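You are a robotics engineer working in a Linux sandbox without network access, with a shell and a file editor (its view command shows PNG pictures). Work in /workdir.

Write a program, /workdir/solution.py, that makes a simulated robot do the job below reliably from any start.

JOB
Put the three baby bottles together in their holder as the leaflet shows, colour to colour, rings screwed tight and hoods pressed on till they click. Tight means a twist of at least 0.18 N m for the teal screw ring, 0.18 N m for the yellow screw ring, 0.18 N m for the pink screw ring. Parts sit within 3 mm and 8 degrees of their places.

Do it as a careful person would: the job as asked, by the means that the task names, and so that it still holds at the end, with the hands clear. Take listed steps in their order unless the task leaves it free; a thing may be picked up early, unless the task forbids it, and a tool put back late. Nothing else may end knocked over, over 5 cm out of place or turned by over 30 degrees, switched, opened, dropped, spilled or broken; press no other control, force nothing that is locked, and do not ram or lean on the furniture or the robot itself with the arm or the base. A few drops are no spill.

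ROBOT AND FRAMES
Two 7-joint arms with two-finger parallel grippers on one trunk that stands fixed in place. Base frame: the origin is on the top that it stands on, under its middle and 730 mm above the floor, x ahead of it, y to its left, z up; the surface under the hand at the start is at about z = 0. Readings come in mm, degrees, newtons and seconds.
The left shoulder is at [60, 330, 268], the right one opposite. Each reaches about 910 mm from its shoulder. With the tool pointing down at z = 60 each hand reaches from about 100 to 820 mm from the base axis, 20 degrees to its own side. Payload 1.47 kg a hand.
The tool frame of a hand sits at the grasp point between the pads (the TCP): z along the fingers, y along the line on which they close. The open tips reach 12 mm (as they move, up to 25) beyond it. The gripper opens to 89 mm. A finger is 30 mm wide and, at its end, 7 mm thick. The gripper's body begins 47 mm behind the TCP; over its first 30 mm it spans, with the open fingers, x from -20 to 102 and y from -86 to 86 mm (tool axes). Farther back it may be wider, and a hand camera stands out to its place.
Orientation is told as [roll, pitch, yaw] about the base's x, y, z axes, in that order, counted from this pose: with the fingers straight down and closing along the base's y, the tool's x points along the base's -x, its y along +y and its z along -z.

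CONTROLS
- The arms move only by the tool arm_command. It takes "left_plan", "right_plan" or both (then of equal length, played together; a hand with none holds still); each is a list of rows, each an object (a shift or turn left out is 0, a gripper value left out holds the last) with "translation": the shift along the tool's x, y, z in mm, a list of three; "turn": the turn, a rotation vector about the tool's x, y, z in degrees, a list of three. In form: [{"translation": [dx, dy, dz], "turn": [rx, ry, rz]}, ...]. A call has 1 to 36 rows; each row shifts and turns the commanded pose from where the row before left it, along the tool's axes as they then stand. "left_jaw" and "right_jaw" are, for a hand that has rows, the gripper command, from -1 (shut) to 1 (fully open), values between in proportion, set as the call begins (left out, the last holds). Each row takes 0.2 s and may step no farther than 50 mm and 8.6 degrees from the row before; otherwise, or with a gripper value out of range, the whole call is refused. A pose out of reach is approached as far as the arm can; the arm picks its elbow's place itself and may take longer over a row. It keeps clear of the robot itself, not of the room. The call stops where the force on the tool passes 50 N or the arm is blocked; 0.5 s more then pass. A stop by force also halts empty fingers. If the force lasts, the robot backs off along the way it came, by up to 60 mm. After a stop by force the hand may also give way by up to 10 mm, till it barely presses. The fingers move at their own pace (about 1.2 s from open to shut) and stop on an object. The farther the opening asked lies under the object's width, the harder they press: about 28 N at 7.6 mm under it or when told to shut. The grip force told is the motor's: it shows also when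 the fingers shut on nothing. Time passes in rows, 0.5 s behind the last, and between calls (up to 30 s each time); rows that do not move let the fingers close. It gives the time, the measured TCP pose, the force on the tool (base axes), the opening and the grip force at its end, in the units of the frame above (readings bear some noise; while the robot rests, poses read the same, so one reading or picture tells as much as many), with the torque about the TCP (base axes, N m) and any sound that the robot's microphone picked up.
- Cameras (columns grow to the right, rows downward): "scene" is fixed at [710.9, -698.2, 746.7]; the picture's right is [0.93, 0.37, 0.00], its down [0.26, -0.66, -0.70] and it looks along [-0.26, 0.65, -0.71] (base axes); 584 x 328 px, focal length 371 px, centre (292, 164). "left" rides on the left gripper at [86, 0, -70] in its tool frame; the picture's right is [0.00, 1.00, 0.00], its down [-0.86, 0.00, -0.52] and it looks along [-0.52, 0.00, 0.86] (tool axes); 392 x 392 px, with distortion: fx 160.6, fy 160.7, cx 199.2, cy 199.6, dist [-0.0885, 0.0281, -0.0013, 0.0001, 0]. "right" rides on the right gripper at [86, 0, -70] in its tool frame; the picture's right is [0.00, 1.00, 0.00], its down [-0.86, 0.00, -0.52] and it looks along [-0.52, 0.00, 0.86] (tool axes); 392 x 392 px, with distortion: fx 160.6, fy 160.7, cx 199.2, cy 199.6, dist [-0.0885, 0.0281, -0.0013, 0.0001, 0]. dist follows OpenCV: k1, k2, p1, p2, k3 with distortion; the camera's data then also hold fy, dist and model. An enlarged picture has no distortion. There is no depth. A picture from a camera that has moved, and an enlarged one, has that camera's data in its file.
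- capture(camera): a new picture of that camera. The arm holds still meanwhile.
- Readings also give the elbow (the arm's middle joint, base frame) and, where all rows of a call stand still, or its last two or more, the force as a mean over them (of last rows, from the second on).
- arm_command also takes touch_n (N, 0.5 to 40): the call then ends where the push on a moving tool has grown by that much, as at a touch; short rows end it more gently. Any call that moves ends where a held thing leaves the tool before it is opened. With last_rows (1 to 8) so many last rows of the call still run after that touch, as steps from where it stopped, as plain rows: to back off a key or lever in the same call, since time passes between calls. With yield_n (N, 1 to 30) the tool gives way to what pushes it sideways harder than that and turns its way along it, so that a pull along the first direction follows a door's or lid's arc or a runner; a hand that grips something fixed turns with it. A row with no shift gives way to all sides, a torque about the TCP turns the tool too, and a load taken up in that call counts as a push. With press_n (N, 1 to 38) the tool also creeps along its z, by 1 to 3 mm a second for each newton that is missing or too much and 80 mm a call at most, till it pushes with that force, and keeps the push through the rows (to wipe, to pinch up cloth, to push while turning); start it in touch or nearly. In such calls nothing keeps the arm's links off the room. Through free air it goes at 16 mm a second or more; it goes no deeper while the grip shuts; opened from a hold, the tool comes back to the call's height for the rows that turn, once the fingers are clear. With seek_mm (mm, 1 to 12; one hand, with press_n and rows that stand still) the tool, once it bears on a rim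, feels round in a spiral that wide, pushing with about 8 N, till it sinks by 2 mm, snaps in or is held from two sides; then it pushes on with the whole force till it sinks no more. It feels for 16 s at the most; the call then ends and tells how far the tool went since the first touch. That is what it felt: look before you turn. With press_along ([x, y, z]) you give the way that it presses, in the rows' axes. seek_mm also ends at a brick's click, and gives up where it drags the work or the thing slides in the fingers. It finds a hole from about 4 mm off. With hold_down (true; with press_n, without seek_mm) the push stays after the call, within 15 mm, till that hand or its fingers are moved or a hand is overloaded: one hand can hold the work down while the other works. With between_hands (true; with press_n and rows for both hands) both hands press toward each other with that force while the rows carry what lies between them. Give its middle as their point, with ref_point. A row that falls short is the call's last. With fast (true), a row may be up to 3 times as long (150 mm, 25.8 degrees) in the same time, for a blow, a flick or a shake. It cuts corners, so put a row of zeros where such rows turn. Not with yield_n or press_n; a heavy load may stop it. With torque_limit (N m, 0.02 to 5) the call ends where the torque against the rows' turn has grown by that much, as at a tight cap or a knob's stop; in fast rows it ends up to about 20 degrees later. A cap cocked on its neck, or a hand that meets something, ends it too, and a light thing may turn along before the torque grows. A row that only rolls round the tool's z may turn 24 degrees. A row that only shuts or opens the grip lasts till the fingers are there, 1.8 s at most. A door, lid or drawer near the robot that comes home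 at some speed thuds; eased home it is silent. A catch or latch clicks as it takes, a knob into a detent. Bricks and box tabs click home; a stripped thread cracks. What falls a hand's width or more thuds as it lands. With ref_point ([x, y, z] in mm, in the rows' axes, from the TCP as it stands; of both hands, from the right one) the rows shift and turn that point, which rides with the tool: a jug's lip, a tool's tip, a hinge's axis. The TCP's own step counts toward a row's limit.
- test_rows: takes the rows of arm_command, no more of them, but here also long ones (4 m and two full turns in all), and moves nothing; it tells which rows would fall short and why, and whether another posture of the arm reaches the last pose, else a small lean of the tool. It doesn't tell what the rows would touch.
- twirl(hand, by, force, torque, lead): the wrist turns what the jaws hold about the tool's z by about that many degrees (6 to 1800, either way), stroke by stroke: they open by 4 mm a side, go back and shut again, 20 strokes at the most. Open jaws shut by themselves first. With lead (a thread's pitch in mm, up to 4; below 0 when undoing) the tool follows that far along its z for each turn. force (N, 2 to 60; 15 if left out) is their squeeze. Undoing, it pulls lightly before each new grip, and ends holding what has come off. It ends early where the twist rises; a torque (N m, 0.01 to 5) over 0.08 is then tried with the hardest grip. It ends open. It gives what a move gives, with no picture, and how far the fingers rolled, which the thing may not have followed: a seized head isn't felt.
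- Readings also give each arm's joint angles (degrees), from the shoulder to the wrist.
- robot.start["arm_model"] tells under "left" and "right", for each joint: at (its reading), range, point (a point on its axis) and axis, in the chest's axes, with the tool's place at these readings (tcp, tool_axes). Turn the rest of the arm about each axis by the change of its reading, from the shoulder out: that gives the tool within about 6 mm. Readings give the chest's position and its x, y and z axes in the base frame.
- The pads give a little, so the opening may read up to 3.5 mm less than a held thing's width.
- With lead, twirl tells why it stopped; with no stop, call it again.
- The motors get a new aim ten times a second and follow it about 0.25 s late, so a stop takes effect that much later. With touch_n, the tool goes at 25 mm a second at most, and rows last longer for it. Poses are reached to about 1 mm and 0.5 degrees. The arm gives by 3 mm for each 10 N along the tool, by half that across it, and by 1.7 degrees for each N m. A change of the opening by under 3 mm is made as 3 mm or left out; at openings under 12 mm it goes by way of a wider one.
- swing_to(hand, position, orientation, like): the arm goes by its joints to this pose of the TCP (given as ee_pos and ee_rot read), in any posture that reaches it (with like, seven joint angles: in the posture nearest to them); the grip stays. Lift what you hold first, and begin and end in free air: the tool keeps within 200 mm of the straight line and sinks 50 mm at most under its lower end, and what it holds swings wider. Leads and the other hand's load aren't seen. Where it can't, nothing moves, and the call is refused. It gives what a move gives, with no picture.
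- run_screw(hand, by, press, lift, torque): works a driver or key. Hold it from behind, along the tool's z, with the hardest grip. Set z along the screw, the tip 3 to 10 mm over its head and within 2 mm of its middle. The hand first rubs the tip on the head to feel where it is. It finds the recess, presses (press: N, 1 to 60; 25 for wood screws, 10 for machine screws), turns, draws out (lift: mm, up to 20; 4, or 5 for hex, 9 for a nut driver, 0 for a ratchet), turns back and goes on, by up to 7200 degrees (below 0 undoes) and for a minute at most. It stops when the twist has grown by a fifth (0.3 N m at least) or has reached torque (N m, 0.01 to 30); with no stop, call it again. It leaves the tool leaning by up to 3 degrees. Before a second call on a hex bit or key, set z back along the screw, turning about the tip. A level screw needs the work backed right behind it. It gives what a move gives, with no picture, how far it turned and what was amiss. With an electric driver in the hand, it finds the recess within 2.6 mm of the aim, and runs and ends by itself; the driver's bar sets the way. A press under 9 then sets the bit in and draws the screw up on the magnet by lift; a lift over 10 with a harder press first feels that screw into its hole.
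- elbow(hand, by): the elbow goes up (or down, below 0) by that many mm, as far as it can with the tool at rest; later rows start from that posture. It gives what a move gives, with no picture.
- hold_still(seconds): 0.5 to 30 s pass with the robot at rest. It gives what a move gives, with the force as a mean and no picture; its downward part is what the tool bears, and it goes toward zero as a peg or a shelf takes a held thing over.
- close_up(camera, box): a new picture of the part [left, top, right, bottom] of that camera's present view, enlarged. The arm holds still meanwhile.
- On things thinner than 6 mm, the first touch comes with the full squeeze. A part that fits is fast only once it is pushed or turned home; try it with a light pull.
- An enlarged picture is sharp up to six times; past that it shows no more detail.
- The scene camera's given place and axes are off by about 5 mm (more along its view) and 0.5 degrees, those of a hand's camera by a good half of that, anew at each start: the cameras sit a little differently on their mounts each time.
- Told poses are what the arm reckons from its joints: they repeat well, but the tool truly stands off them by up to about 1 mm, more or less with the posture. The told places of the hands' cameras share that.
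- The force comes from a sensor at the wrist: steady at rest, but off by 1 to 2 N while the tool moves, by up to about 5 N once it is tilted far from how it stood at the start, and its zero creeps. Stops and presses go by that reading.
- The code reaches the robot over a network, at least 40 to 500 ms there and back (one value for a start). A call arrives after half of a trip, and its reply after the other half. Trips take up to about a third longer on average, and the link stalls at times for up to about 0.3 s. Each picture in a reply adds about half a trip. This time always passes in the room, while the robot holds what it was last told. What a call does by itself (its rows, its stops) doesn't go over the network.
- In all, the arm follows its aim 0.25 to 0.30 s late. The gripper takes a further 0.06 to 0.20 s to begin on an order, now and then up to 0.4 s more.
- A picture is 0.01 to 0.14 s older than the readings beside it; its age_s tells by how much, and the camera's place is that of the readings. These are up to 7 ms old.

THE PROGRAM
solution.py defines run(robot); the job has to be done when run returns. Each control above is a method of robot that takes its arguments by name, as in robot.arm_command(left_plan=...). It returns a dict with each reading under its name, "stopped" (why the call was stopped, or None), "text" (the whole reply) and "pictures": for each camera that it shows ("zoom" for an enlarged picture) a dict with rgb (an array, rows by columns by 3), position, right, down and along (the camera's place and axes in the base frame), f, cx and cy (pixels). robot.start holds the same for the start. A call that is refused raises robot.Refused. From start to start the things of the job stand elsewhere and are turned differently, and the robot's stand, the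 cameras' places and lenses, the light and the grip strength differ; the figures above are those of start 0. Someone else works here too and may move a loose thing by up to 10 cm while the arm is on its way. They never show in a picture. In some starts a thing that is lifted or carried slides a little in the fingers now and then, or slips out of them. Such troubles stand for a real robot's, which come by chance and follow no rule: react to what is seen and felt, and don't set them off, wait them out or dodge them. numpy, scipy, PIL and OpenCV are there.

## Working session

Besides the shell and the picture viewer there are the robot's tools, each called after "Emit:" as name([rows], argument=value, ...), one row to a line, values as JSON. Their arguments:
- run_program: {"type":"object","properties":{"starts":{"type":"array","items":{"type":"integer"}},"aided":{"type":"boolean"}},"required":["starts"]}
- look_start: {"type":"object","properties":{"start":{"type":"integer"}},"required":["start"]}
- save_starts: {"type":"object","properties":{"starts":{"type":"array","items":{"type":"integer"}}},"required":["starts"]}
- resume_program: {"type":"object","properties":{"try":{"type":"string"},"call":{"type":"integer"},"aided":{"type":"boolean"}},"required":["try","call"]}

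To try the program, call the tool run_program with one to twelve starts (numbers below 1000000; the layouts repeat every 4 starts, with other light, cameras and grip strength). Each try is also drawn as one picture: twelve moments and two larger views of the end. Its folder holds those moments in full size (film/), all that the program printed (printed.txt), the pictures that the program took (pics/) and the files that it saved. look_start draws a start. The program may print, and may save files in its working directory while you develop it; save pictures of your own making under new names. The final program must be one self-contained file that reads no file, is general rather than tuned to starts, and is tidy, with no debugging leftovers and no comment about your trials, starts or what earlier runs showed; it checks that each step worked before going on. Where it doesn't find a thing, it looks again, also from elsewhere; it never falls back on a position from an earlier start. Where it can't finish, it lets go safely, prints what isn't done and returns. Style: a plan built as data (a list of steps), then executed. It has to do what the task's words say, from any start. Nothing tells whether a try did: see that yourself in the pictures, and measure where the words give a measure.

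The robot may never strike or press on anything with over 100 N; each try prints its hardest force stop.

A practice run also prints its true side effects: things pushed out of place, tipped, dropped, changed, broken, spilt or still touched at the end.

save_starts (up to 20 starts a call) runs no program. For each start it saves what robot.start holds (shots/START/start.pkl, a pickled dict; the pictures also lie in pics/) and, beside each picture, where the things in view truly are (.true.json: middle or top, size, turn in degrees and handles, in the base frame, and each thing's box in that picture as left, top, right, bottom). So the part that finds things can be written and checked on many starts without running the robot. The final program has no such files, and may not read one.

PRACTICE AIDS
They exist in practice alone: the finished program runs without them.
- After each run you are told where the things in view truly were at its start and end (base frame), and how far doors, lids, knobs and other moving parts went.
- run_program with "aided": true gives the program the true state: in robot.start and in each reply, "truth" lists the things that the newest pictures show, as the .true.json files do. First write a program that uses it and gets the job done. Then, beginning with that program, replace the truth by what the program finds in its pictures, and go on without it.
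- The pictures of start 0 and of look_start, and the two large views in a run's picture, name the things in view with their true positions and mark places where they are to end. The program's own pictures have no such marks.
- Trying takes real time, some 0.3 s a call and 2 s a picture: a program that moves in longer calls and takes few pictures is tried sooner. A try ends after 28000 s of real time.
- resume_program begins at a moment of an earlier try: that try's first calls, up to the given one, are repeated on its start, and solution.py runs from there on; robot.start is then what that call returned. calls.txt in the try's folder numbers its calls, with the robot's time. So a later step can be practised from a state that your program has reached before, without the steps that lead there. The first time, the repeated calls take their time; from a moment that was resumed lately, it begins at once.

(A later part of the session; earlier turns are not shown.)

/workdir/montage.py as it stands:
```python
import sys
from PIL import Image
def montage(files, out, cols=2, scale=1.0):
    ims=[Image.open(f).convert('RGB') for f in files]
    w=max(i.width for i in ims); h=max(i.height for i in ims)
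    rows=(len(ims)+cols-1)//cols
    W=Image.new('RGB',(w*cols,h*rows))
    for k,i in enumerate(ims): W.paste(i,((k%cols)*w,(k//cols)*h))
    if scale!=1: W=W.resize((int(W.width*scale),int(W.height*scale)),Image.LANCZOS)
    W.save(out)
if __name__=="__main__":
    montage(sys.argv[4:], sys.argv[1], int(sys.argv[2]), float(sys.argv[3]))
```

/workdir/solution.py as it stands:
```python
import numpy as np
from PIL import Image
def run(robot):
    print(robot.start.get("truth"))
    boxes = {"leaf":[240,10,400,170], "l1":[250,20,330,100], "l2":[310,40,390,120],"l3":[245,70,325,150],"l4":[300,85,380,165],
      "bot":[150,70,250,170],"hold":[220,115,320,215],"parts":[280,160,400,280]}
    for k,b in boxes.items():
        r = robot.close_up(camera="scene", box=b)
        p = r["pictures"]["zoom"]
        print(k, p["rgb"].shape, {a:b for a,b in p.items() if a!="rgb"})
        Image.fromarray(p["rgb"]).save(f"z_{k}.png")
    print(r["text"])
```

View /workdir/pics/m.png

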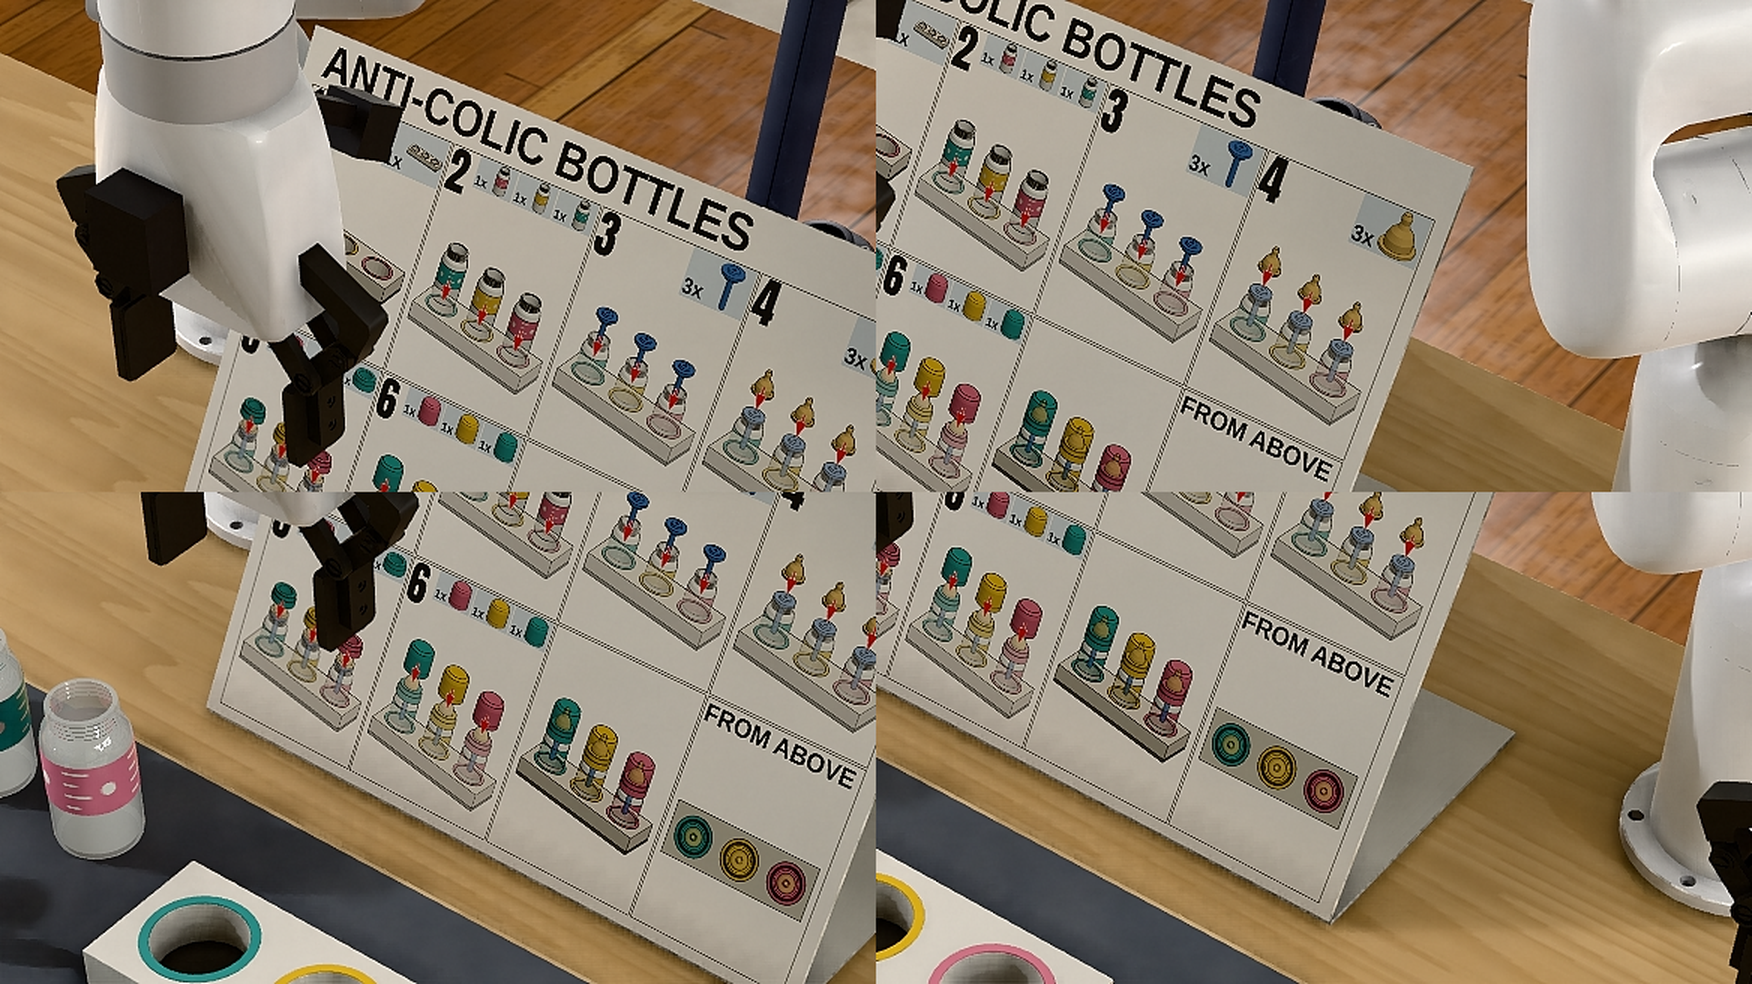

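View /workdir/pics/m2.png

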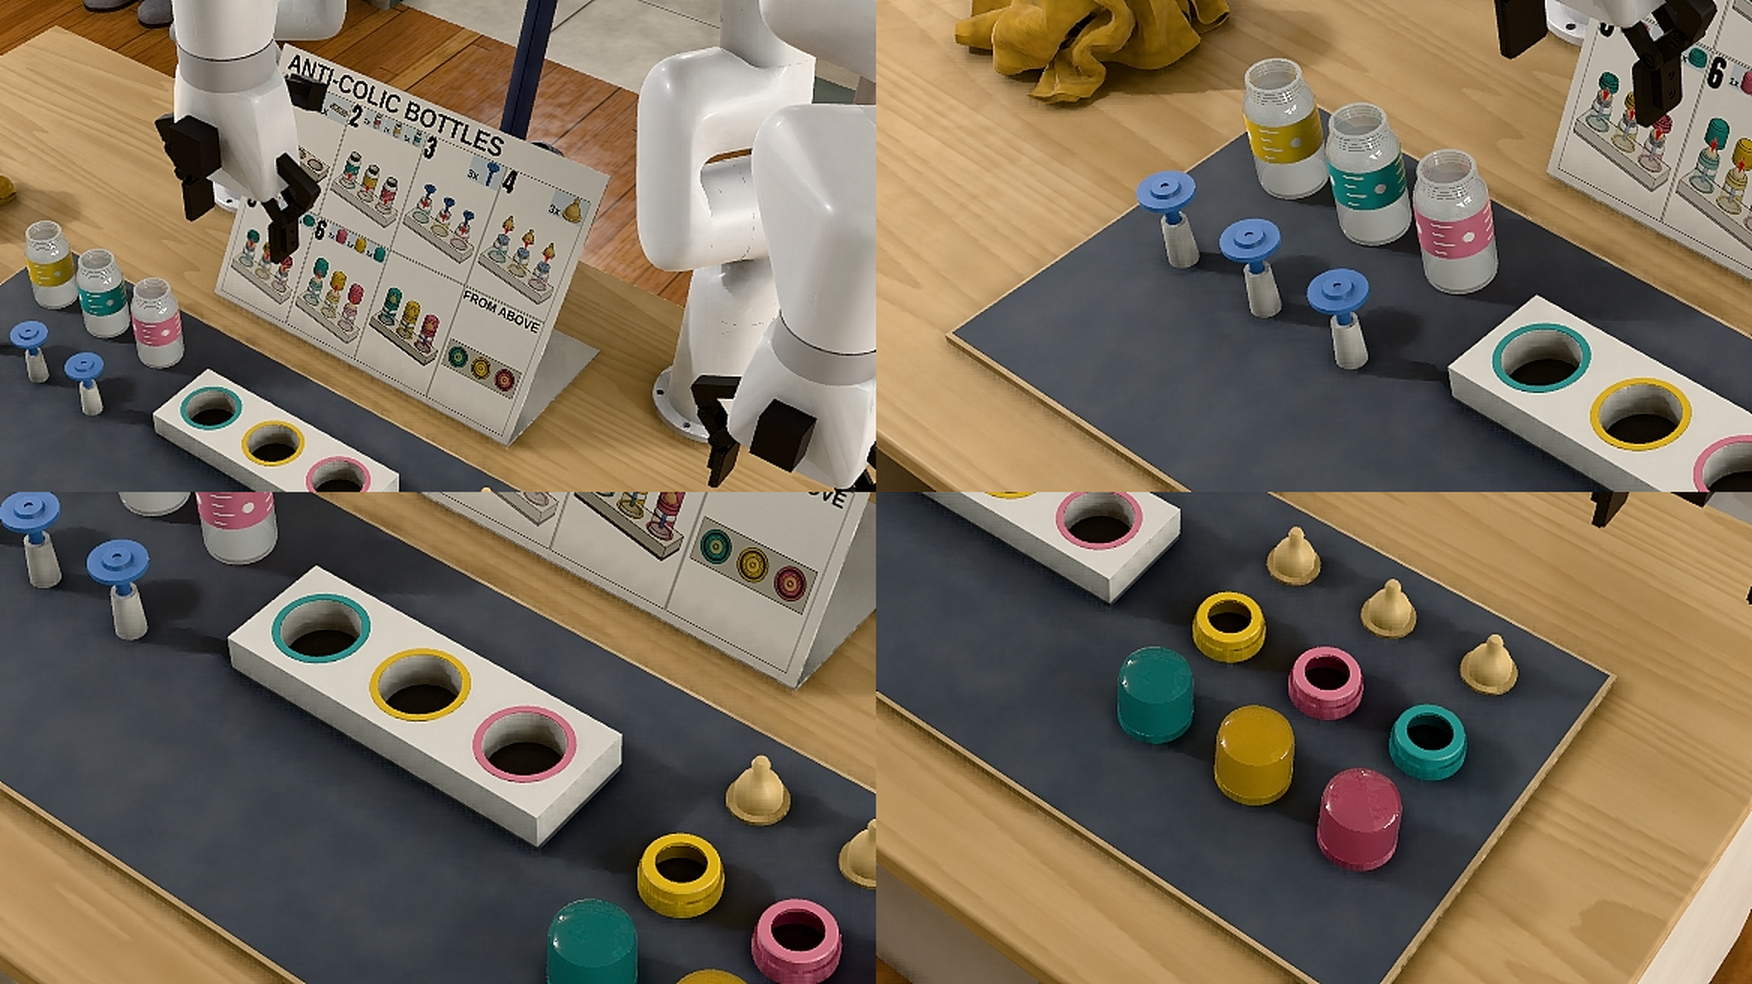

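```bash
cd /workdir; cat > lib.py <<'EOF'
import numpy as np, time
from PIL import Image
from scipy.spatial.transform import Rotation as Rot
R0 = np.diag([-1.0, 1.0, -1.0])
def ori(rpy): return Rot.from_euler("xyz", rpy, degrees=True).as_matrix() @ R0
def rpy(R): return Rot.from_matrix(R @ R0).as_euler("xyz", degrees=True)
def down(yaw): return ori([0,0,yaw])
class Bot:
    def __init__(s, robot):
        s.r = robot; s.last = robot.start
    def pose(s, h):
        return np.array(s.last[h+"_ee_pos"], float), ori(s.last[h+"_ee_rot"])
    def rows(s, p0, Ra, p1, Rb, step=45, turn=8):
        rv = Rot.from_matrix(Ra.T @ Rb).as_rotvec()
        n = int(max(1, np.ceil(np.linalg.norm(p1-p0)/step), np.ceil(np.degrees(np.linalg.norm(rv))/turn)))
        out=[]; R=Ra
        for i in range(n):
            out.append({"translation": (R.T@(p1-p0)/n).tolist(), "turn": np.degrees(rv/n).tolist()})
            R = R @ Rot.from_rotvec(rv/n).as_matrix()
        return out
    def cmd(s, h, rows, jaw=None, **kw):
        if jaw is not None: kw[h+"_jaw"]=jaw
        s.last = s.r.arm_command(**{h+"_plan": rows}, **kw)
        return s.last
    def go(s, h, p, R=None, jaw=None, step=45, turn=8, still=0, **kw):
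        p0, Ra = s.pose(h)
        if R is None: R = Ra
        rows = s.rows(p0, Ra, np.array(p,float), R, step, turn)+[{"translation":[0,0,0]}]*still
        for i in range(0, len(rows), 36):
            r = s.cmd(h, rows[i:i+36], jaw, **kw)
            if r["stopped"]: break
        s.say(h, f"go {np.round(p,1)}")
        return r
    def say(s, h, what=""):
        r=s.last
        print(f"[{r['time_s']:.1f}] {h} {what}: pos {r[h+'_ee_pos']} rot {r[h+'_ee_rot']} F {r[h+'_wrist_force']} M {r[h+'_moment']} w {r[h+'_grip_width']} g {r[h+'_grasp_force']} stop {r['stopped']}", {k:v for k,v in r.items() if 'sound' in k or 'mic' in k})
    def jaw(s, h, w):
        r = s.cmd(h, [{"translation":[0,0,0]}], jaw=float(np.clip(w/44.5-1,-1,1)))
        s.say(h, f"jaw {w}")
        return r
    def cap(s, cam):
        return s.r.capture(camera=cam)["pictures"][cam]
    def zoom(s, cam, box):
        return s.r.close_up(camera=cam, box=[float(b) for b in box])["pictures"]["zoom"]
def truth(r, name):
    return [t for t in r["truth"] if name in t["name"]]
EOF
cat > mk.sh <<'EOF'
#!/bin/bash
cat lib.py "$1" > solution.py
EOF
chmod +x mk.sh
cat > e1.py <<'EOF'
def run(robot):
    b = Bot(robot)
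    t=time.time()
    r = b.go("right", [450,-200,260], down(0))
    print(r["text"]); print(r.keys(), list(r["pictures"]), time.time()-t)
    r = robot.test_rows(right_plan=[{"translation":[-600,0,0]}]); print(r["text"]); print({k:v for k,v in r.items() if k!='text'})
    r = robot.test_rows(right_plan=[{"translation":[-60,0,0]}]); print(r["text"]); print({k:v for k,v in r.items() if k!='text'})
    # side look at the vents and bottles from the right side
    R = ori([0,-25,0])
    r = b.go("right", [440,-282,170], down(0))
    p = b.cap("right")
    print({k:v for k,v in p.items() if k!='rgb'})
    z=b.zoom("right",[150,150,250,250]); print({k:v for k,v in z.items() if k!='rgb'}, z['rgb'].shape)
    z=b.zoom("right",[120,0,280,160]); print({k:v for k,v in z.items() if k!='rgb'}, z['rgb'].shape)
    r = b.go("right", [489,-282,140], down(180-1))
    print(r["text"])
    p = b.cap("right")
    z=b.zoom("right",[150,130,250,230])
    z=b.zoom("right",[150,210,250,310])
    r = b.go("left", [438,317,90], down(0))
    p = b.cap("left")
    z=b.zoom("left",[160,150,240,230])
    z=b.zoom("left",[160,60,240,140])
    z=b.zoom("left",[160,230,240,310])
    print(time.time()-t)
EOF
./mk.sh e1.py
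```

```text
(no output)
```

Emit:
run_program(starts=[1])

```text
start 1: the program ran to its end; ended at 17 s after 16 calls; force stops 0; side effects: none; picture: runs/004_start1/film.png
truly, at the start (base frame, mm): bottle holder middle [431.0, 17.0, 26.0], turned 91.0 degrees; teal vented bottle middle [379.0, -283.0, 57.0], turned 91.0 degrees; vent tube middle [489.0, -197.0, 43.0], turned 91.0 degrees; bottle nipple middle [354.0, 232.0, 29.0], turned 91.0 degrees; yellow vented bottle middle [380.0, -368.0, 57.0], turned 91.0 degrees; vent tube middle [489.0, -282.0, 43.0], turned 91.0 degrees; bottle nipple middle [353.0, 317.0, 29.0], turned 91.0 degrees; pink vented bottle middle [379.0, -198.0, 57.0], turned 91.0 degrees; vent tube middle [490.0, -367.0, 43.0], turned 91.0 degrees; bottle nipple middle [352.0, 402.0, 29.0], turned 91.0 degrees; teal screw ring middle [437.0, 402.0, 20.0], turned 1.0 degrees; teal bottle hood middle [529.0, 233.0, 33.0], turned 1.0 degrees; yellow screw ring middle [439.0, 232.0, 20.0], turned 1.0 degrees; yellow bottle hood middle [528.0, 318.0, 33.0], turned 1.0 degrees; pink screw ring middle [438.0, 317.0, 20.0], turned 1.0 degrees; pink bottle hood middle [527.0, 403.0, 33.0], turned 1.0 degrees
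truly, at the end (base frame, mm): bottle holder middle [431.0, 17.0, 26.0], turned 91.0 degrees; teal vented bottle middle [379.0, -283.0, 57.0], turned 91.0 degrees; vent tube middle [489.0, -197.0, 43.0], turned 91.0 degrees; bottle nipple middle [354.0, 232.0, 29.0], turned 91.0 degrees; yellow vented bottle middle [380.0, -368.0, 57.0], turned 91.0 degrees; vent tube middle [489.0, -282.0, 43.0], turned 91.0 degrees; bottle nipple middle [353.0, 317.0, 29.0], turned 91.0 degrees; pink vented bottle middle [379.0, -198.0, 57.0], turned 91.0 degrees; vent tube middle [490.0, -367.0, 43.0], turned 91.0 degrees; bottle nipple middle [352.0, 402.0, 29.0], turned 91.0 degrees; teal screw ring middle [437.0, 402.0, 20.0], turned 1.0 degrees; teal bottle hood middle [529.0, 233.0, 33.0], turned 1.0 degrees; yellow screw ring middle [439.0, 232.0, 20.0], turned 1.0 degrees; yellow bottle hood middle [528.0, 318.0, 33.0], turned 1.0 degrees; pink screw ring middle [438.0, 317.0, 20.0], turned 1.0 degrees; pink bottle hood middle [527.0, 403.0, 33.0], turned 1.0 degrees
 pose from here)
{'stopped': None, 'right hand would fall short': 'row 1 (row 1: the arm is stretched; short by 322.0 mm and 0.0 degrees; no clear posture reaches the last pose from here)', 'pictures': {}}
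every row is in reach
{'stopped': None, 'every row is in reach': '', 'pictures': {}}
[4.7] right go [ 440 -282  170]: pos [439.9, -281.9, 169.7] rot [0.1, 0.1, 0.0] F [0.3, 0.2, -0.5] M [-0.03, 0.05, 0.01] w 88.9 g 0.0 stop None {}
{'position': array([ 353.9, -281.9,  239.1]), 'right': array([ 3.e-04,  1.e+00, -3.e-04]), 'down': array([ 0.8561, -0.    ,  0.5168]), 'along': array([ 5.168e-01, -4.000e-04, -8.561e-01]), 'f': 160.6, 'cx': 199.2, 'cy': 199.6, 'fy': 160.7, 'dist': array([-0.0885,  0.0281, -0.0013,  0.0001,  0.    ]), 'model': 'radial', 'age_s': 0.104}
{'position': array([ 354. , -281.8,  239.3]), 'right': array([ 4.e-04,  1.e+00, -3.e-04]), 'down': array([ 8.56e-01, -2.00e-04,  5.17e-01]), 'along': array([ 5.17e-01, -5.00e-04, -8.56e-01]), 'f': 618.3, 'cx': 192.7, 'cy': 194.1, 'age_s': 0.1} (392, 392, 3)
{'position': array([ 354. , -281.8,  239.3]), 'right': array([ 5.e-04,  1.e+00, -3.e-04]), 'down': array([ 8.561e-01, -2.000e-04,  5.169e-01]), 'along': array([ 5.169e-01, -5.000e-04, -8.561e-01]), 'f': 363.3, 'cx': 194.1, 'cy': 481.9, 'age_s': 0.106} (392, 392, 3)
[9.7] right go [ 489 -282  140]: pos [455.0, -279.6, 160.2] rot [-0.2, 0.2, 60.5] F [0.0, 0.0, 0.5] M [-0.01, -0.01, 0.0] w 88.9 g 0.1 stop None {}
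time_s: 9.7
left_ee_pos: [407.5, 522.4, 286.6]
left_ee_rot: [0.0, 0.0, 0.0]
left_wrist_force: [0.1, -0.1, -0.1]
left_moment: [0.0, 0.01, 0.0]
left_grip_width: 88.9
left_grasp_force: 0.0
left_joint angles: [-55.7, -17.2, 23.6, 123.3, 7.1, 72.7, 144.8]
left_elbow: [54.1, 285.1, 561.9]
right_ee_pos: [455.0, -279.6, 160.2]
right_ee_rot: [-0.2, 0.2, 60.5]
right_wrist_force: [0.0, 0.0, 0.5]
right_moment: [-0.01, -0.01, 0.0]
right_grip_width: 88.9
right_grasp_force: 0.1
right_joint angles: [123.6, -115.7, -53.2, 129.8, -89.3, 134.1, -175.5]
right_elbow: [249.0, -537.9, 168.7]
right hand out of reach, approached as far as the arm can: row 9 (row 9: joint 2, 7 at its end (1 is at the shoulder); short by 3.0 mm and 8.0 degrees)
right joints allow a turn about the tool's z of: [350.0, 0.0]
chest position: [0.1, 0.0, 267.8]
chest axes: [[1.0, 0.0001, 0.0], [-0.0001, 1.0, 0.0], [0.0, 0.0, 1.0]]
[14.3] left go [438 317  90]: pos [437.7, 316.8, 90.0] rot [0.1, 0.1, 0.0] F [0.2, 0.1, 0.3] M [-0.02, 0.03, 0.0] w 88.9 g 0.0 stop None {}
17.21978235244751
```

```bash
cd /workdir; head -40 runs/004_start1/printed.txt; cat runs/004_start1/calls.txt; ls runs/004_start1/pics; python3 montage.py pics/m.png 4 1.2 $(ls runs/004_start1/pics/*.png | tail -n +4)
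```

```text
[2.1] right go [ 450 -200  260]: pos [449.8, -200.8, 259.9] rot [0.1, 0.0, 0.0] F [0.0, -0.2, -0.1] M [0.03, 0.0, 0.0] w 88.9 g 0.0 stop None {}
time_s: 2.1
left_ee_pos: [407.7, 522.0, 286.6]
left_ee_rot: [0.0, 0.0, 0.0]
left_wrist_force: [0.2, 0.0, 0.0]
left_moment: [0.0, 0.03, 0.0]
left_grip_width: 88.9
left_grasp_force: 0.0
left_joint angles: [-55.7, -17.2, 23.6, 123.3, 7.1, 72.7, 144.8]
left_elbow: [54.1, 285.1, 561.9]
right_ee_pos: [449.8, -200.8, 259.9]
right_ee_rot: [0.1, 0.0, 0.0]
right_wrist_force: [0.0, -0.2, -0.1]
right_moment: [0.03, 0.0, 0.0]
right_grip_width: 88.9
right_grasp_force: 0.0
right_joint angles: [23.6, -12.4, -4.9, 124.8, -1.1, 67.6, -160.8]
right_elbow: [51.1, -338.9, 565.1]
right joints allow a turn about the tool's z of: [340.0, -10.0]
chest position: [0.1, 0.0, 267.8]
chest axes: [[1.0, -0.0001, 0.0], [0.0001, 1.0, 0.0], [0.0, 0.0, 1.0]]
dict_keys(['stopped', 'text', 'time_s', 'left_ee_pos', 'left_ee_rot', 'left_wrist_force', 'left_moment', 'left_grip_width', 'left_grasp_force', 'left_joint angles', 'left_elbow', 'right_ee_pos', 'right_ee_rot', 'right_wrist_force', 'right_moment', 'right_grip_width', 'right_grasp_force', 'right_joint angles', 'right_elbow', "right joints allow a turn about the tool's z of", 'chest position', 'chest axes', 'pictures']) [] 1.672178030014038
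right hand would fall short: row 1 (row 1: the arm is stretched; short by 322.0 mm and 0.0 degrees; no clear posture reaches the last pose from here)
{'stopped': None, 'right hand would fall short': 'row 1 (row 1: the arm is stretched; short by 322.0 mm and 0.0 degrees; no clear posture reaches the last pose from here)', 'pictures': {}}
every row is in reach
{'stopped': None, 'every row is in reach': '', 'pictures': {}}
[4.7] right go [ 440 -282  170]: pos [439.9, -281.9, 169.7] rot [0.1, 0.1, 0.0] F [0.3, 0.2, -0.5] M [-0.03, 0.05, 0.01] w 88.9 g 0.0 stop None {}
{'position': array([ 353.9, -281.9,  239.1]), 'right': array([ 3.e-04,  1.e+00, -3.e-04]), 'down': array([ 0.8561, -0.    ,  0.5168]), 'along': array([ 5.168e-01, -4.000e-04, -8.561e-01]), 'f': 160.6, 'cx': 199.2, 'cy': 199.6, 'fy': 160.7, 'dist': array([-0.0885,  0.0281, -0.0013,  0.0001,  0.    ]), 'model': 'radial', 'age_s': 0.104}
{'position': array([ 354. , -281.8,  239.3]), 'right': array([ 4.e-04,  1.e+00, -3.e-04]), 'down': array([ 8.56e-01, -2.00e-04,  5.17e-01]), 'along': array([ 5.17e-01, -5.00e-04, -8.56e-01]), 'f': 618.3, 'cx': 192.7, 'cy': 194.1, 'age_s': 0.1} (392, 392, 3)
{'position': array([ 354. , -281.8,  239.3]), 'right': array([ 5.e-04,  1.e+00, -3.e-04]), 'down': array([ 8.561e-01, -2.000e-04,  5.169e-01]), 'along': array([ 5.169e-01, -5.000e-04, -8.561e-01]), 'f': 363.3, 'cx': 194.1, 'cy': 481.9, 'age_s': 0.106} (392, 392, 3)
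[9.7] right go [ 489 -282  140]: pos [455.0, -279.6, 160.2] rot [-0.2, 0.2, 60.5] F [0.0, 0.0, 0.5] M [-0.01, -0.01, 0.0] w 88.9 g 0.1 stop None {}
time_s: 9.7
left_ee_pos: [407.5, 522.4, 286.6]
left_ee_rot: [0.0, 0.0, 0.0]
left_wrist_force: [0.1, -0.1, -0.1]
left_moment: [0.0, 0.01, 0.0]
left_grip_width: 88.9
left_grasp_force: 0.0
left_joint angles: [-55.7, -17.2, 23.6, 123.3, 7.1, 72.7, 144.8]
left_elbow: [54.1, 285.1, 561.9]
1 2.1 s arm_command
2 2.6 s test_rows
3 3.1 s test_rows
4 4.7 s arm_command
5 5.1 s capture
6 5.8 s close_up
7 6.5 s close_up
8 9.7 s arm_command
9 10.2 s capture
10 10.8 s close_up
11 11.5 s close_up
12 14.3 s arm_command
13 14.8 s capture
14 15.5 s close_up
15 16.2 s close_up
16 16.9 s close_up
000_left.json
000_left.png
000_right.json
000_right.png
000_scene.json
000_scene.png
005_right.json
005_right.png
007_zoom.json
007_zoom.png
008_zoom.json
008_zoom.png
010_right.json
010_right.png
012_zoom.json
012_zoom.png
013_zoom.json
013_zoom.png
015_left.json
015_left.png
016_zoom.json
016_zoom.png
018_zoom.json
018_zoom.png
019_zoom.json
019_zoom.png
```

View /workdir/pics/m.png

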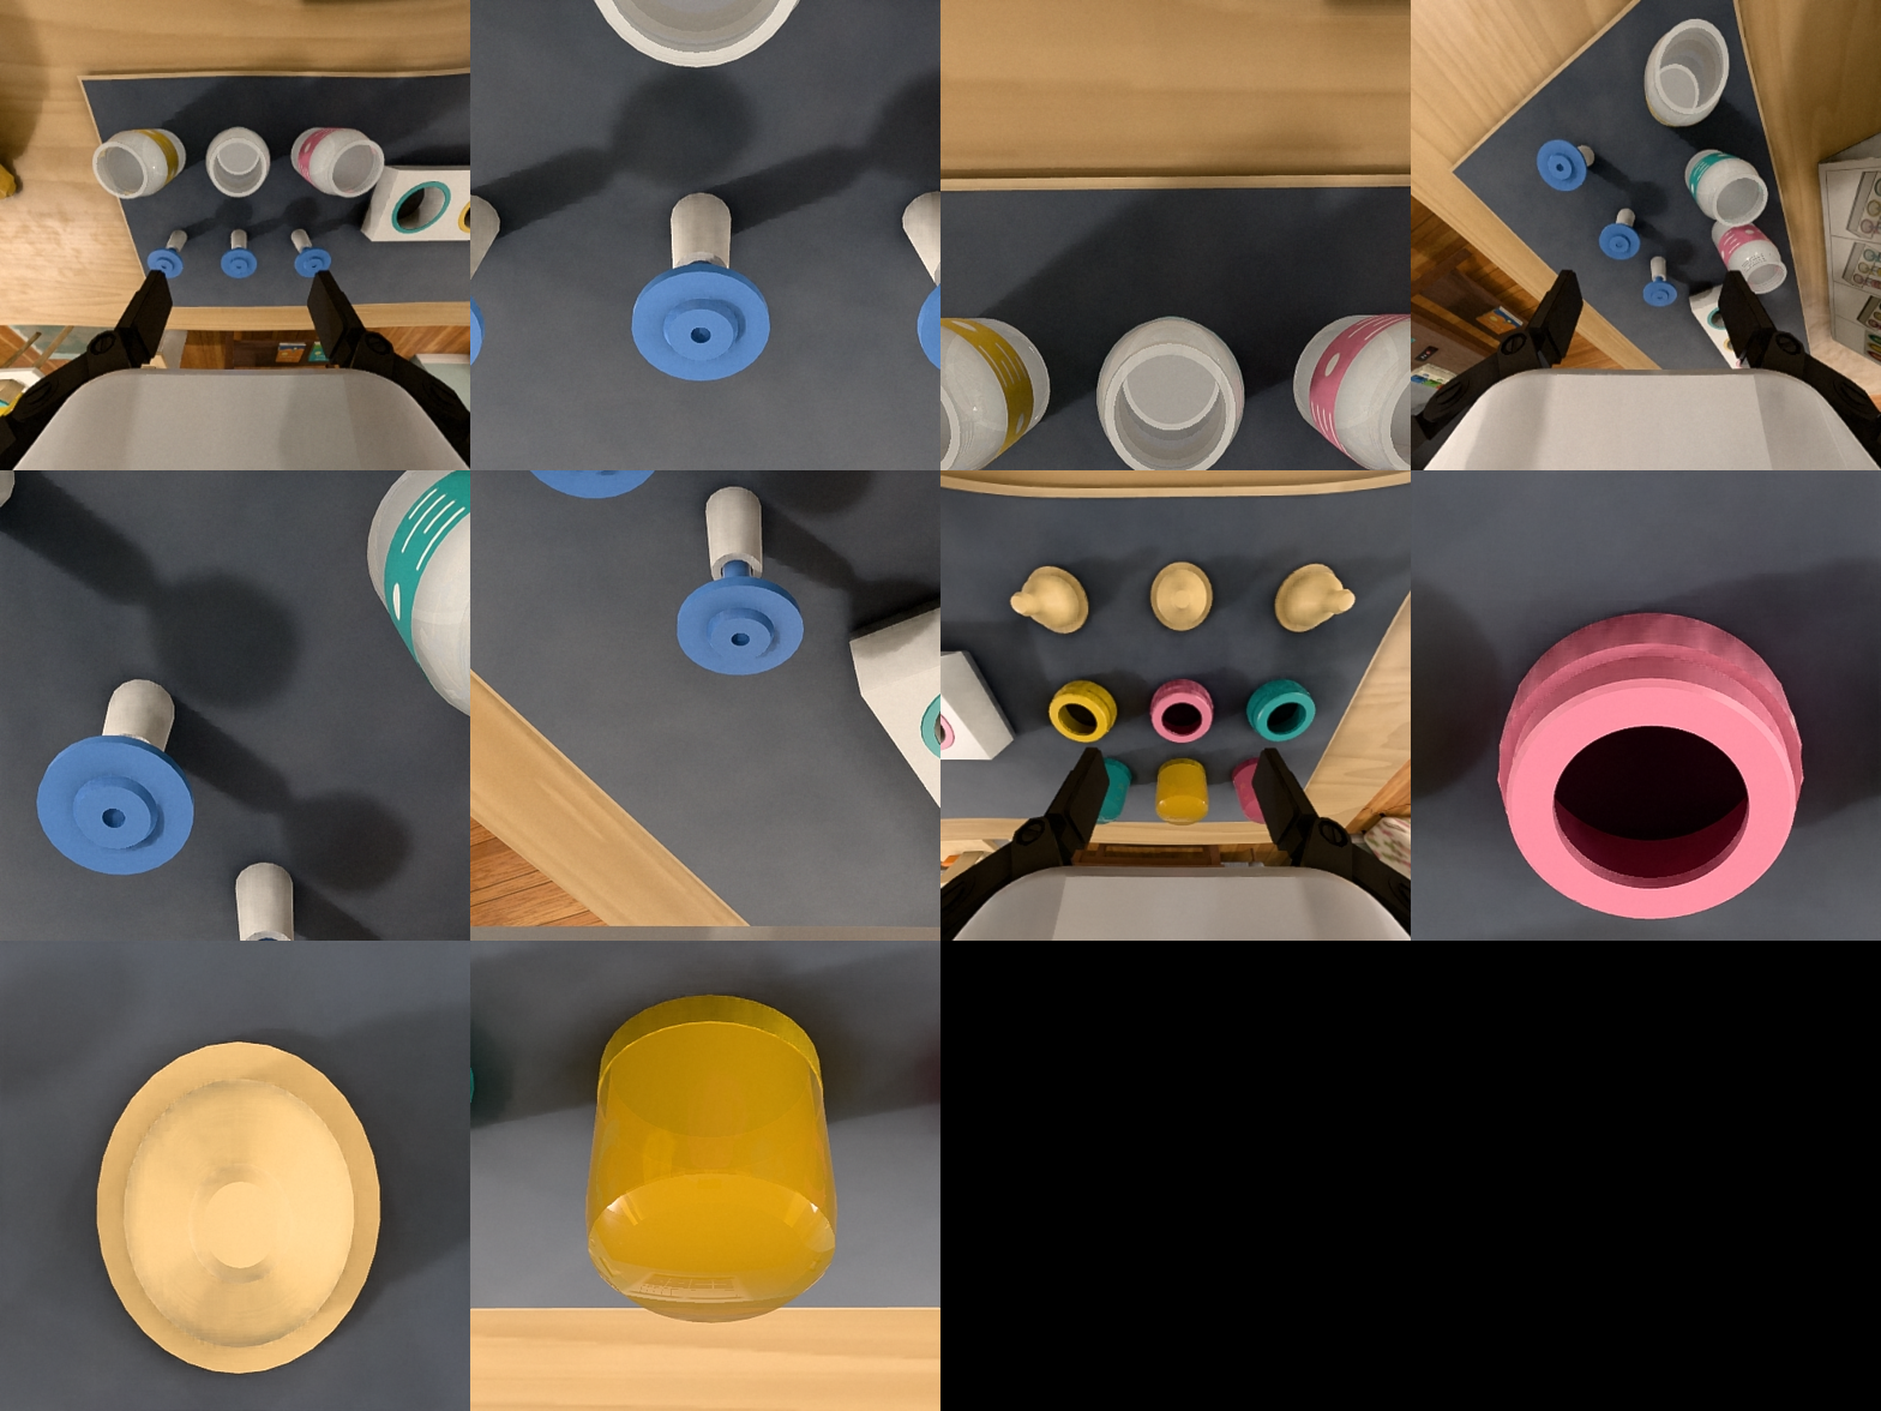

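```bash
cd /workdir; cat >> lib.py <<'EOF'
SH={"left":np.array([60,330.]),"right":np.array([60,-330.])}
def head(R): return np.degrees(np.arctan2(R[1,0],R[0,0]))
def wrap(a): return (a+180)%360-180
def az(h,p): d=np.array(p[:2])-SH[h]; return np.degrees(np.arctan2(d[1],d[0]))
def upright(heading): return down(heading-180)
def fly(b,h,p,heading,jaw=None,step=45):
    p0,Ra=b.pose(h); p=np.array(p,float)
    j7=b.last[h+"_joint angles"][6]*(1 if h=="left" else -1)
    h0=head(Ra); a0=az(h,p0); h0=a0+j7+wrap(h0-a0-j7)
    a1=a0+wrap(az(h,p)-a0); h1=a1+wrap(heading-a1)
    n=int(max(1,np.ceil(np.linalg.norm(p-p0)/step),np.ceil(abs(h1-h0)/8.2)))
    rows=[];R=Ra
    for i in range(1,n+1):
        Rn=upright(h0+(h1-h0)*i/n)
        rows.append({"translation":(R.T@(p-p0)/n).tolist(),"turn":np.degrees(Rot.from_matrix(R.T@Rn).as_rotvec()).tolist()}); R=Rn
    for i in range(0,n,36): r=b.cmd(h,rows[i:i+36],jaw)
    b.say(h,f"fly {np.round(p,1)} {heading:.0f}"); return r
def proj(pic,P):
    d=np.array(P,float)-pic["position"]; z=d@pic["along"]
    x,y=d@pic["right"]/z,d@pic["down"]/z
    if "dist" in pic:
        k1,k2,p1,p2,k3=pic["dist"]; r2=x*x+y*y; g=1+k1*r2+k2*r2*r2
        x,y=x*g+2*p1*x*y+p2*(r2+2*x*x), y*g+p1*(r2+2*y*y)+2*p2*x*y
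    return np.array([pic["cx"]+pic["f"]*x,pic["cy"]+pic.get("fy",pic["f"])*y])
import pickle
def look(b,cam,P,half,name):
    pic=b.cap(cam); u=proj(pic,P); d=(np.array(P)-pic["position"])@pic["along"]; s=max(33,half*pic["f"]/d)
    box=[u[0]-s,u[1]-s,u[0]+s,u[1]+s]
    z=b.zoom(cam,np.clip(box,0,min(pic["rgb"].shape[:2]) if cam!="scene" else 584)); Image.fromarray(z["rgb"]).save(name+".png"); pickle.dump((z,{k:v for k,v in b.last.items() if k!="pictures"}),open(name+".pkl","wb")); return z
EOF
cat > e2.py <<'EOF'
def run(robot):
    b = Bot(robot)
    S=robot.start
    C=np.array([520,20,260.])
    def viewer(h):
        sg=1 if h=="left" else -1
        fly(b,h,[520,20+sg*260,330],90*sg)
        R=upright(90*sg)@Rot.from_euler("y",-60,degrees=True).as_matrix()
        b.go(h,[520,20+sg*130,290],R)
    def unview(h):
        sg=1 if h=="left" else -1
        b.go(h,[520,20+sg*300,330],upright(90*sg))
    def show(h,o,name,p,zg,wopen,wshut,dz):
        fly(b,h,[p[0],p[1],220],0,jaw=wopen/44.5-1)
        fly(b,h,[p[0],p[1],zg],0)
        b.jaw(h,wshut)
        fly(b,h,[p[0],p[1],220],0)
        fly(b,h,[520,20+(60 if h=="left" else -60),250+dz],0)
        look(b,h,b.pose(h)[0]-[0,0,dz],60,name+"_own")
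        fly(b,h,[520,20+(60 if h=="left" else -60),250+dz],90 if h=="left" else -90)
        P=b.pose(h)[0]-[0,0,dz]
        look(b,o,P,60,name+"_side")
        look(b,o,P,35,name+"_side2")
        fly(b,h,[520,20+(60 if h=="left" else -60),370+dz],90 if h=="left" else -90)
        look(b,o,b.pose(h)[0]-[0,0,dz],45,name+"_under")
        fly(b,h,[p[0],p[1],220],0)
        fly(b,h,[p[0],p[1],zg+10],0)
        b.go(h,[p[0],p[1],zg-1],touch_n=3,step=3)
        b.jaw(h,wopen)
        fly(b,h,[p[0],p[1],220],0)
    fly(b,"right",[480,-250,300],0)
    viewer("left")
    show("right","left","bottle",[379,-283],85,70,45,20)
    show("right","left","vent",[489,-282],88,56,37,40)
    unview("left")
    viewer("right")
    show("left","right","nipple",[353,317],35,56,37,10)
    show("left","right","ring",[438,317],40,68,44,20)
    show("left","right","hood",[528,318],55,68,47,20)
EOF
./mk.sh e2.py
```

```text
(no output)
```

Emit:
run_program(starts=[1], aided=true)

```text
start 1: the program ran to its end; ended at 183 s after 106 calls; force stops 0; side effects: none; picture: runs/005_start1/film.png
truly, at the start (base frame, mm): bottle holder middle [431.0, 17.0, 26.0], turned 91.0 degrees; teal vented bottle middle [379.0, -283.0, 57.0], turned 91.0 degrees; vent tube middle [489.0, -197.0, 43.0], turned 91.0 degrees; bottle nipple middle [354.0, 232.0, 29.0], turned 91.0 degrees; yellow vented bottle middle [380.0, -368.0, 57.0], turned 91.0 degrees; vent tube middle [489.0, -282.0, 43.0], turned 91.0 degrees; bottle nipple middle [353.0, 317.0, 29.0], turned 91.0 degrees; pink vented bottle middle [379.0, -198.0, 57.0], turned 91.0 degrees; vent tube middle [490.0, -367.0, 43.0], turned 91.0 degrees; bottle nipple middle [352.0, 402.0, 29.0], turned 91.0 degrees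; teal screw ring middle [437.0, 402.0, 20.0], turned 1.0 degrees; teal bottle hood middle [529.0, 233.0, 33.0], turned 1.0 degrees; yellow screw ring middle [439.0, 232.0, 20.0], turned 1.0 degrees; yellow bottle hood middle [528.0, 318.0, 33.0], turned 1.0 degrees; pink screw ring middle [438.0, 317.0, 20.0], turned 1.0 degrees; pink bottle hood middle [527.0, 403.0, 33.0], turned 1.0 degrees
truly, at the end (base frame, mm): bottle holder middle [431.0, 17.0, 26.0], turned 91.0 degrees; teal vented bottle middle [379.0, -283.0, 57.0], turned 93.0 degrees; vent tube middle [489.0, -197.0, 43.0], turned 91.0 degrees; bottle nipple middle [354.0, 232.0, 29.0], turned 91.0 degrees; yellow vented bottle middle [380.0, -368.0, 57.0], turned 91.0 degrees; vent tube middle [490.0, -283.0, 43.0], turned 89.0 degrees; bottle nipple middle [353.0, 317.0, 29.0], turned 90.0 degrees; pink vented bottle middle [379.0, -198.0, 57.0], turned 91.0 degrees; vent tube middle [490.0, -367.0, 43.0], turned 91.0 degrees; bottle nipple middle [352.0, 402.0, 29.0], turned 91.0 degrees; teal screw ring middle [437.0, 402.0, 20.0], turned 1.0 degrees; teal bottle hood middle [529.0, 233.0, 33.0], turned 1.0 degrees; yellow screw ring middle [439.0, 232.0, 20.0], turned 1.0 degrees; yellow bottle hood middle [537.0, 127.0, 33.0], turned 140.0 degrees; pink screw ring middle [438.0, 316.0, 20.0], turned 1.0 degrees; pink bottle hood middle [527.0, 403.0, 33.0], turned 1.0 degrees
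0.05, 0.01] w 52.8 g 28.0 stop None {}
[145.3] left fly [438. 317.  50.] 0: pos [437.7, 317.9, 49.2] rot [0.0, 0.2, 179.9] F [0.3, 0.2, 0.3] M [-0.03, 0.04, -0.01] w 52.8 g 27.7 stop None {}
[147.0] left go [438 317  39]: pos [438.7, 316.4, 39.7] rot [0.0, 0.2, 180.0] F [0.2, 0.4, 0.1] M [-0.06, 0.0, 0.01] w 52.8 g 27.3 stop None {}
[148.6] left jaw 68: pos [438.5, 316.5, 39.6] rot [0.0, 0.2, 180.0] F [0.2, 0.5, 0.2] M [-0.08, 0.02, 0.01] w 67.6 g 0.2 stop None {}
[150.8] left fly [438. 317. 220.] 0: pos [438.1, 316.7, 219.7] rot [0.0, 0.0, 180.0] F [0.2, 0.4, -0.1] M [-0.07, 0.02, -0.01] w 67.6 g 0.0 stop None {}
[152.3] left fly [528. 318. 220.] 0: pos [528.2, 317.9, 219.2] rot [0.0, -0.2, 179.9] F [0.2, 0.3, -0.1] M [-0.05, 0.02, 0.01] w 67.6 g 0.1 stop None {}
[154.1] left fly [528. 318.  55.] 0: pos [528.8, 318.4, 56.5] rot [0.0, -0.1, 180.0] F [0.7, 0.2, 0.0] M [-0.03, 0.07, 0.0] w 67.6 g 0.1 stop None {}
[156.3] left jaw 47: pos [528.1, 318.5, 57.0] rot [0.0, -0.1, 180.0] F [0.0, 0.5, 2.5] M [-0.09, 0.08, 0.0] w 50.5 g 12.1 stop None {}
[158.0] left fly [528. 318. 220.] 0: pos [526.9, 317.5, 219.0] rot [0.0, -0.2, 179.9] F [0.4, 0.0, 0.0] M [0.0, 0.04, 0.0] w 50.5 g 11.8 stop None {}
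[160.2] left fly [520.  80. 270.] 0: pos [520.3, 78.7, 269.3] rot [-0.2, 0.2, 179.8] F [-0.1, 0.4, -0.1] M [-0.07, -0.03, 0.0] w 50.5 g 11.8 stop None {}
[165.0] left fly [520.  80. 270.] 90: pos [520.2, 80.9, 270.6] rot [0.1, -0.2, -89.9] F [0.4, 0.1, -0.1] M [-0.02, 0.05, 0.01] w 50.5 g 12.2 stop None {}
[169.5] left fly [520.  80. 390.] 90: pos [519.3, 80.3, 389.4] rot [-0.2, 0.2, -89.9] F [0.6, -0.1, 0.1] M [0.0, 0.09, 0.0] w 50.5 g 12.3 stop None {}
[172.5] left fly [528. 318. 220.] 0: pos [522.7, 147.9, 341.3] rot [0.0, -0.1, -115.7] F [0.3, 0.3, 0.0] M [-0.03, 0.04, 0.0] w 46.7 g 0.1 stop stopped in row 4 (left hand): the held thing left the tool; the commanded pose is now the measured one {}
[175.9] left fly [528. 318.  65.] 0: pos [528.1, 316.6, 66.4] rot [0.0, 0.1, 179.7] F [0.3, 0.2, 0.0] M [-0.03, 0.03, 0.01] w 46.7 g 0.1 stop None {}
[178.0] left go [528 318  54]: pos [528.7, 318.6, 53.4] rot [0.1, 0.0, 179.8] F [0.3, 0.3, 0.0] M [-0.05, 0.03, 0.01] w 46.7 g 0.0 stop None {}
[180.4] left jaw 68: pos [528.0, 319.3, 53.3] rot [0.1, 0.0, 179.8] F [0.4, 0.0, -0.2] M [0.0, 0.04, 0.01] w 68.0 g 0.1 stop None {}
[182.3] left fly [528. 318. 220.] 0: pos [527.9, 317.6, 219.8] rot [-0.1, -0.1, -179.8] F [0.6, 0.3, -0.1] M [-0.05, 0.05, 0.0] w 68.0 g 0.0 stop None {}
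```

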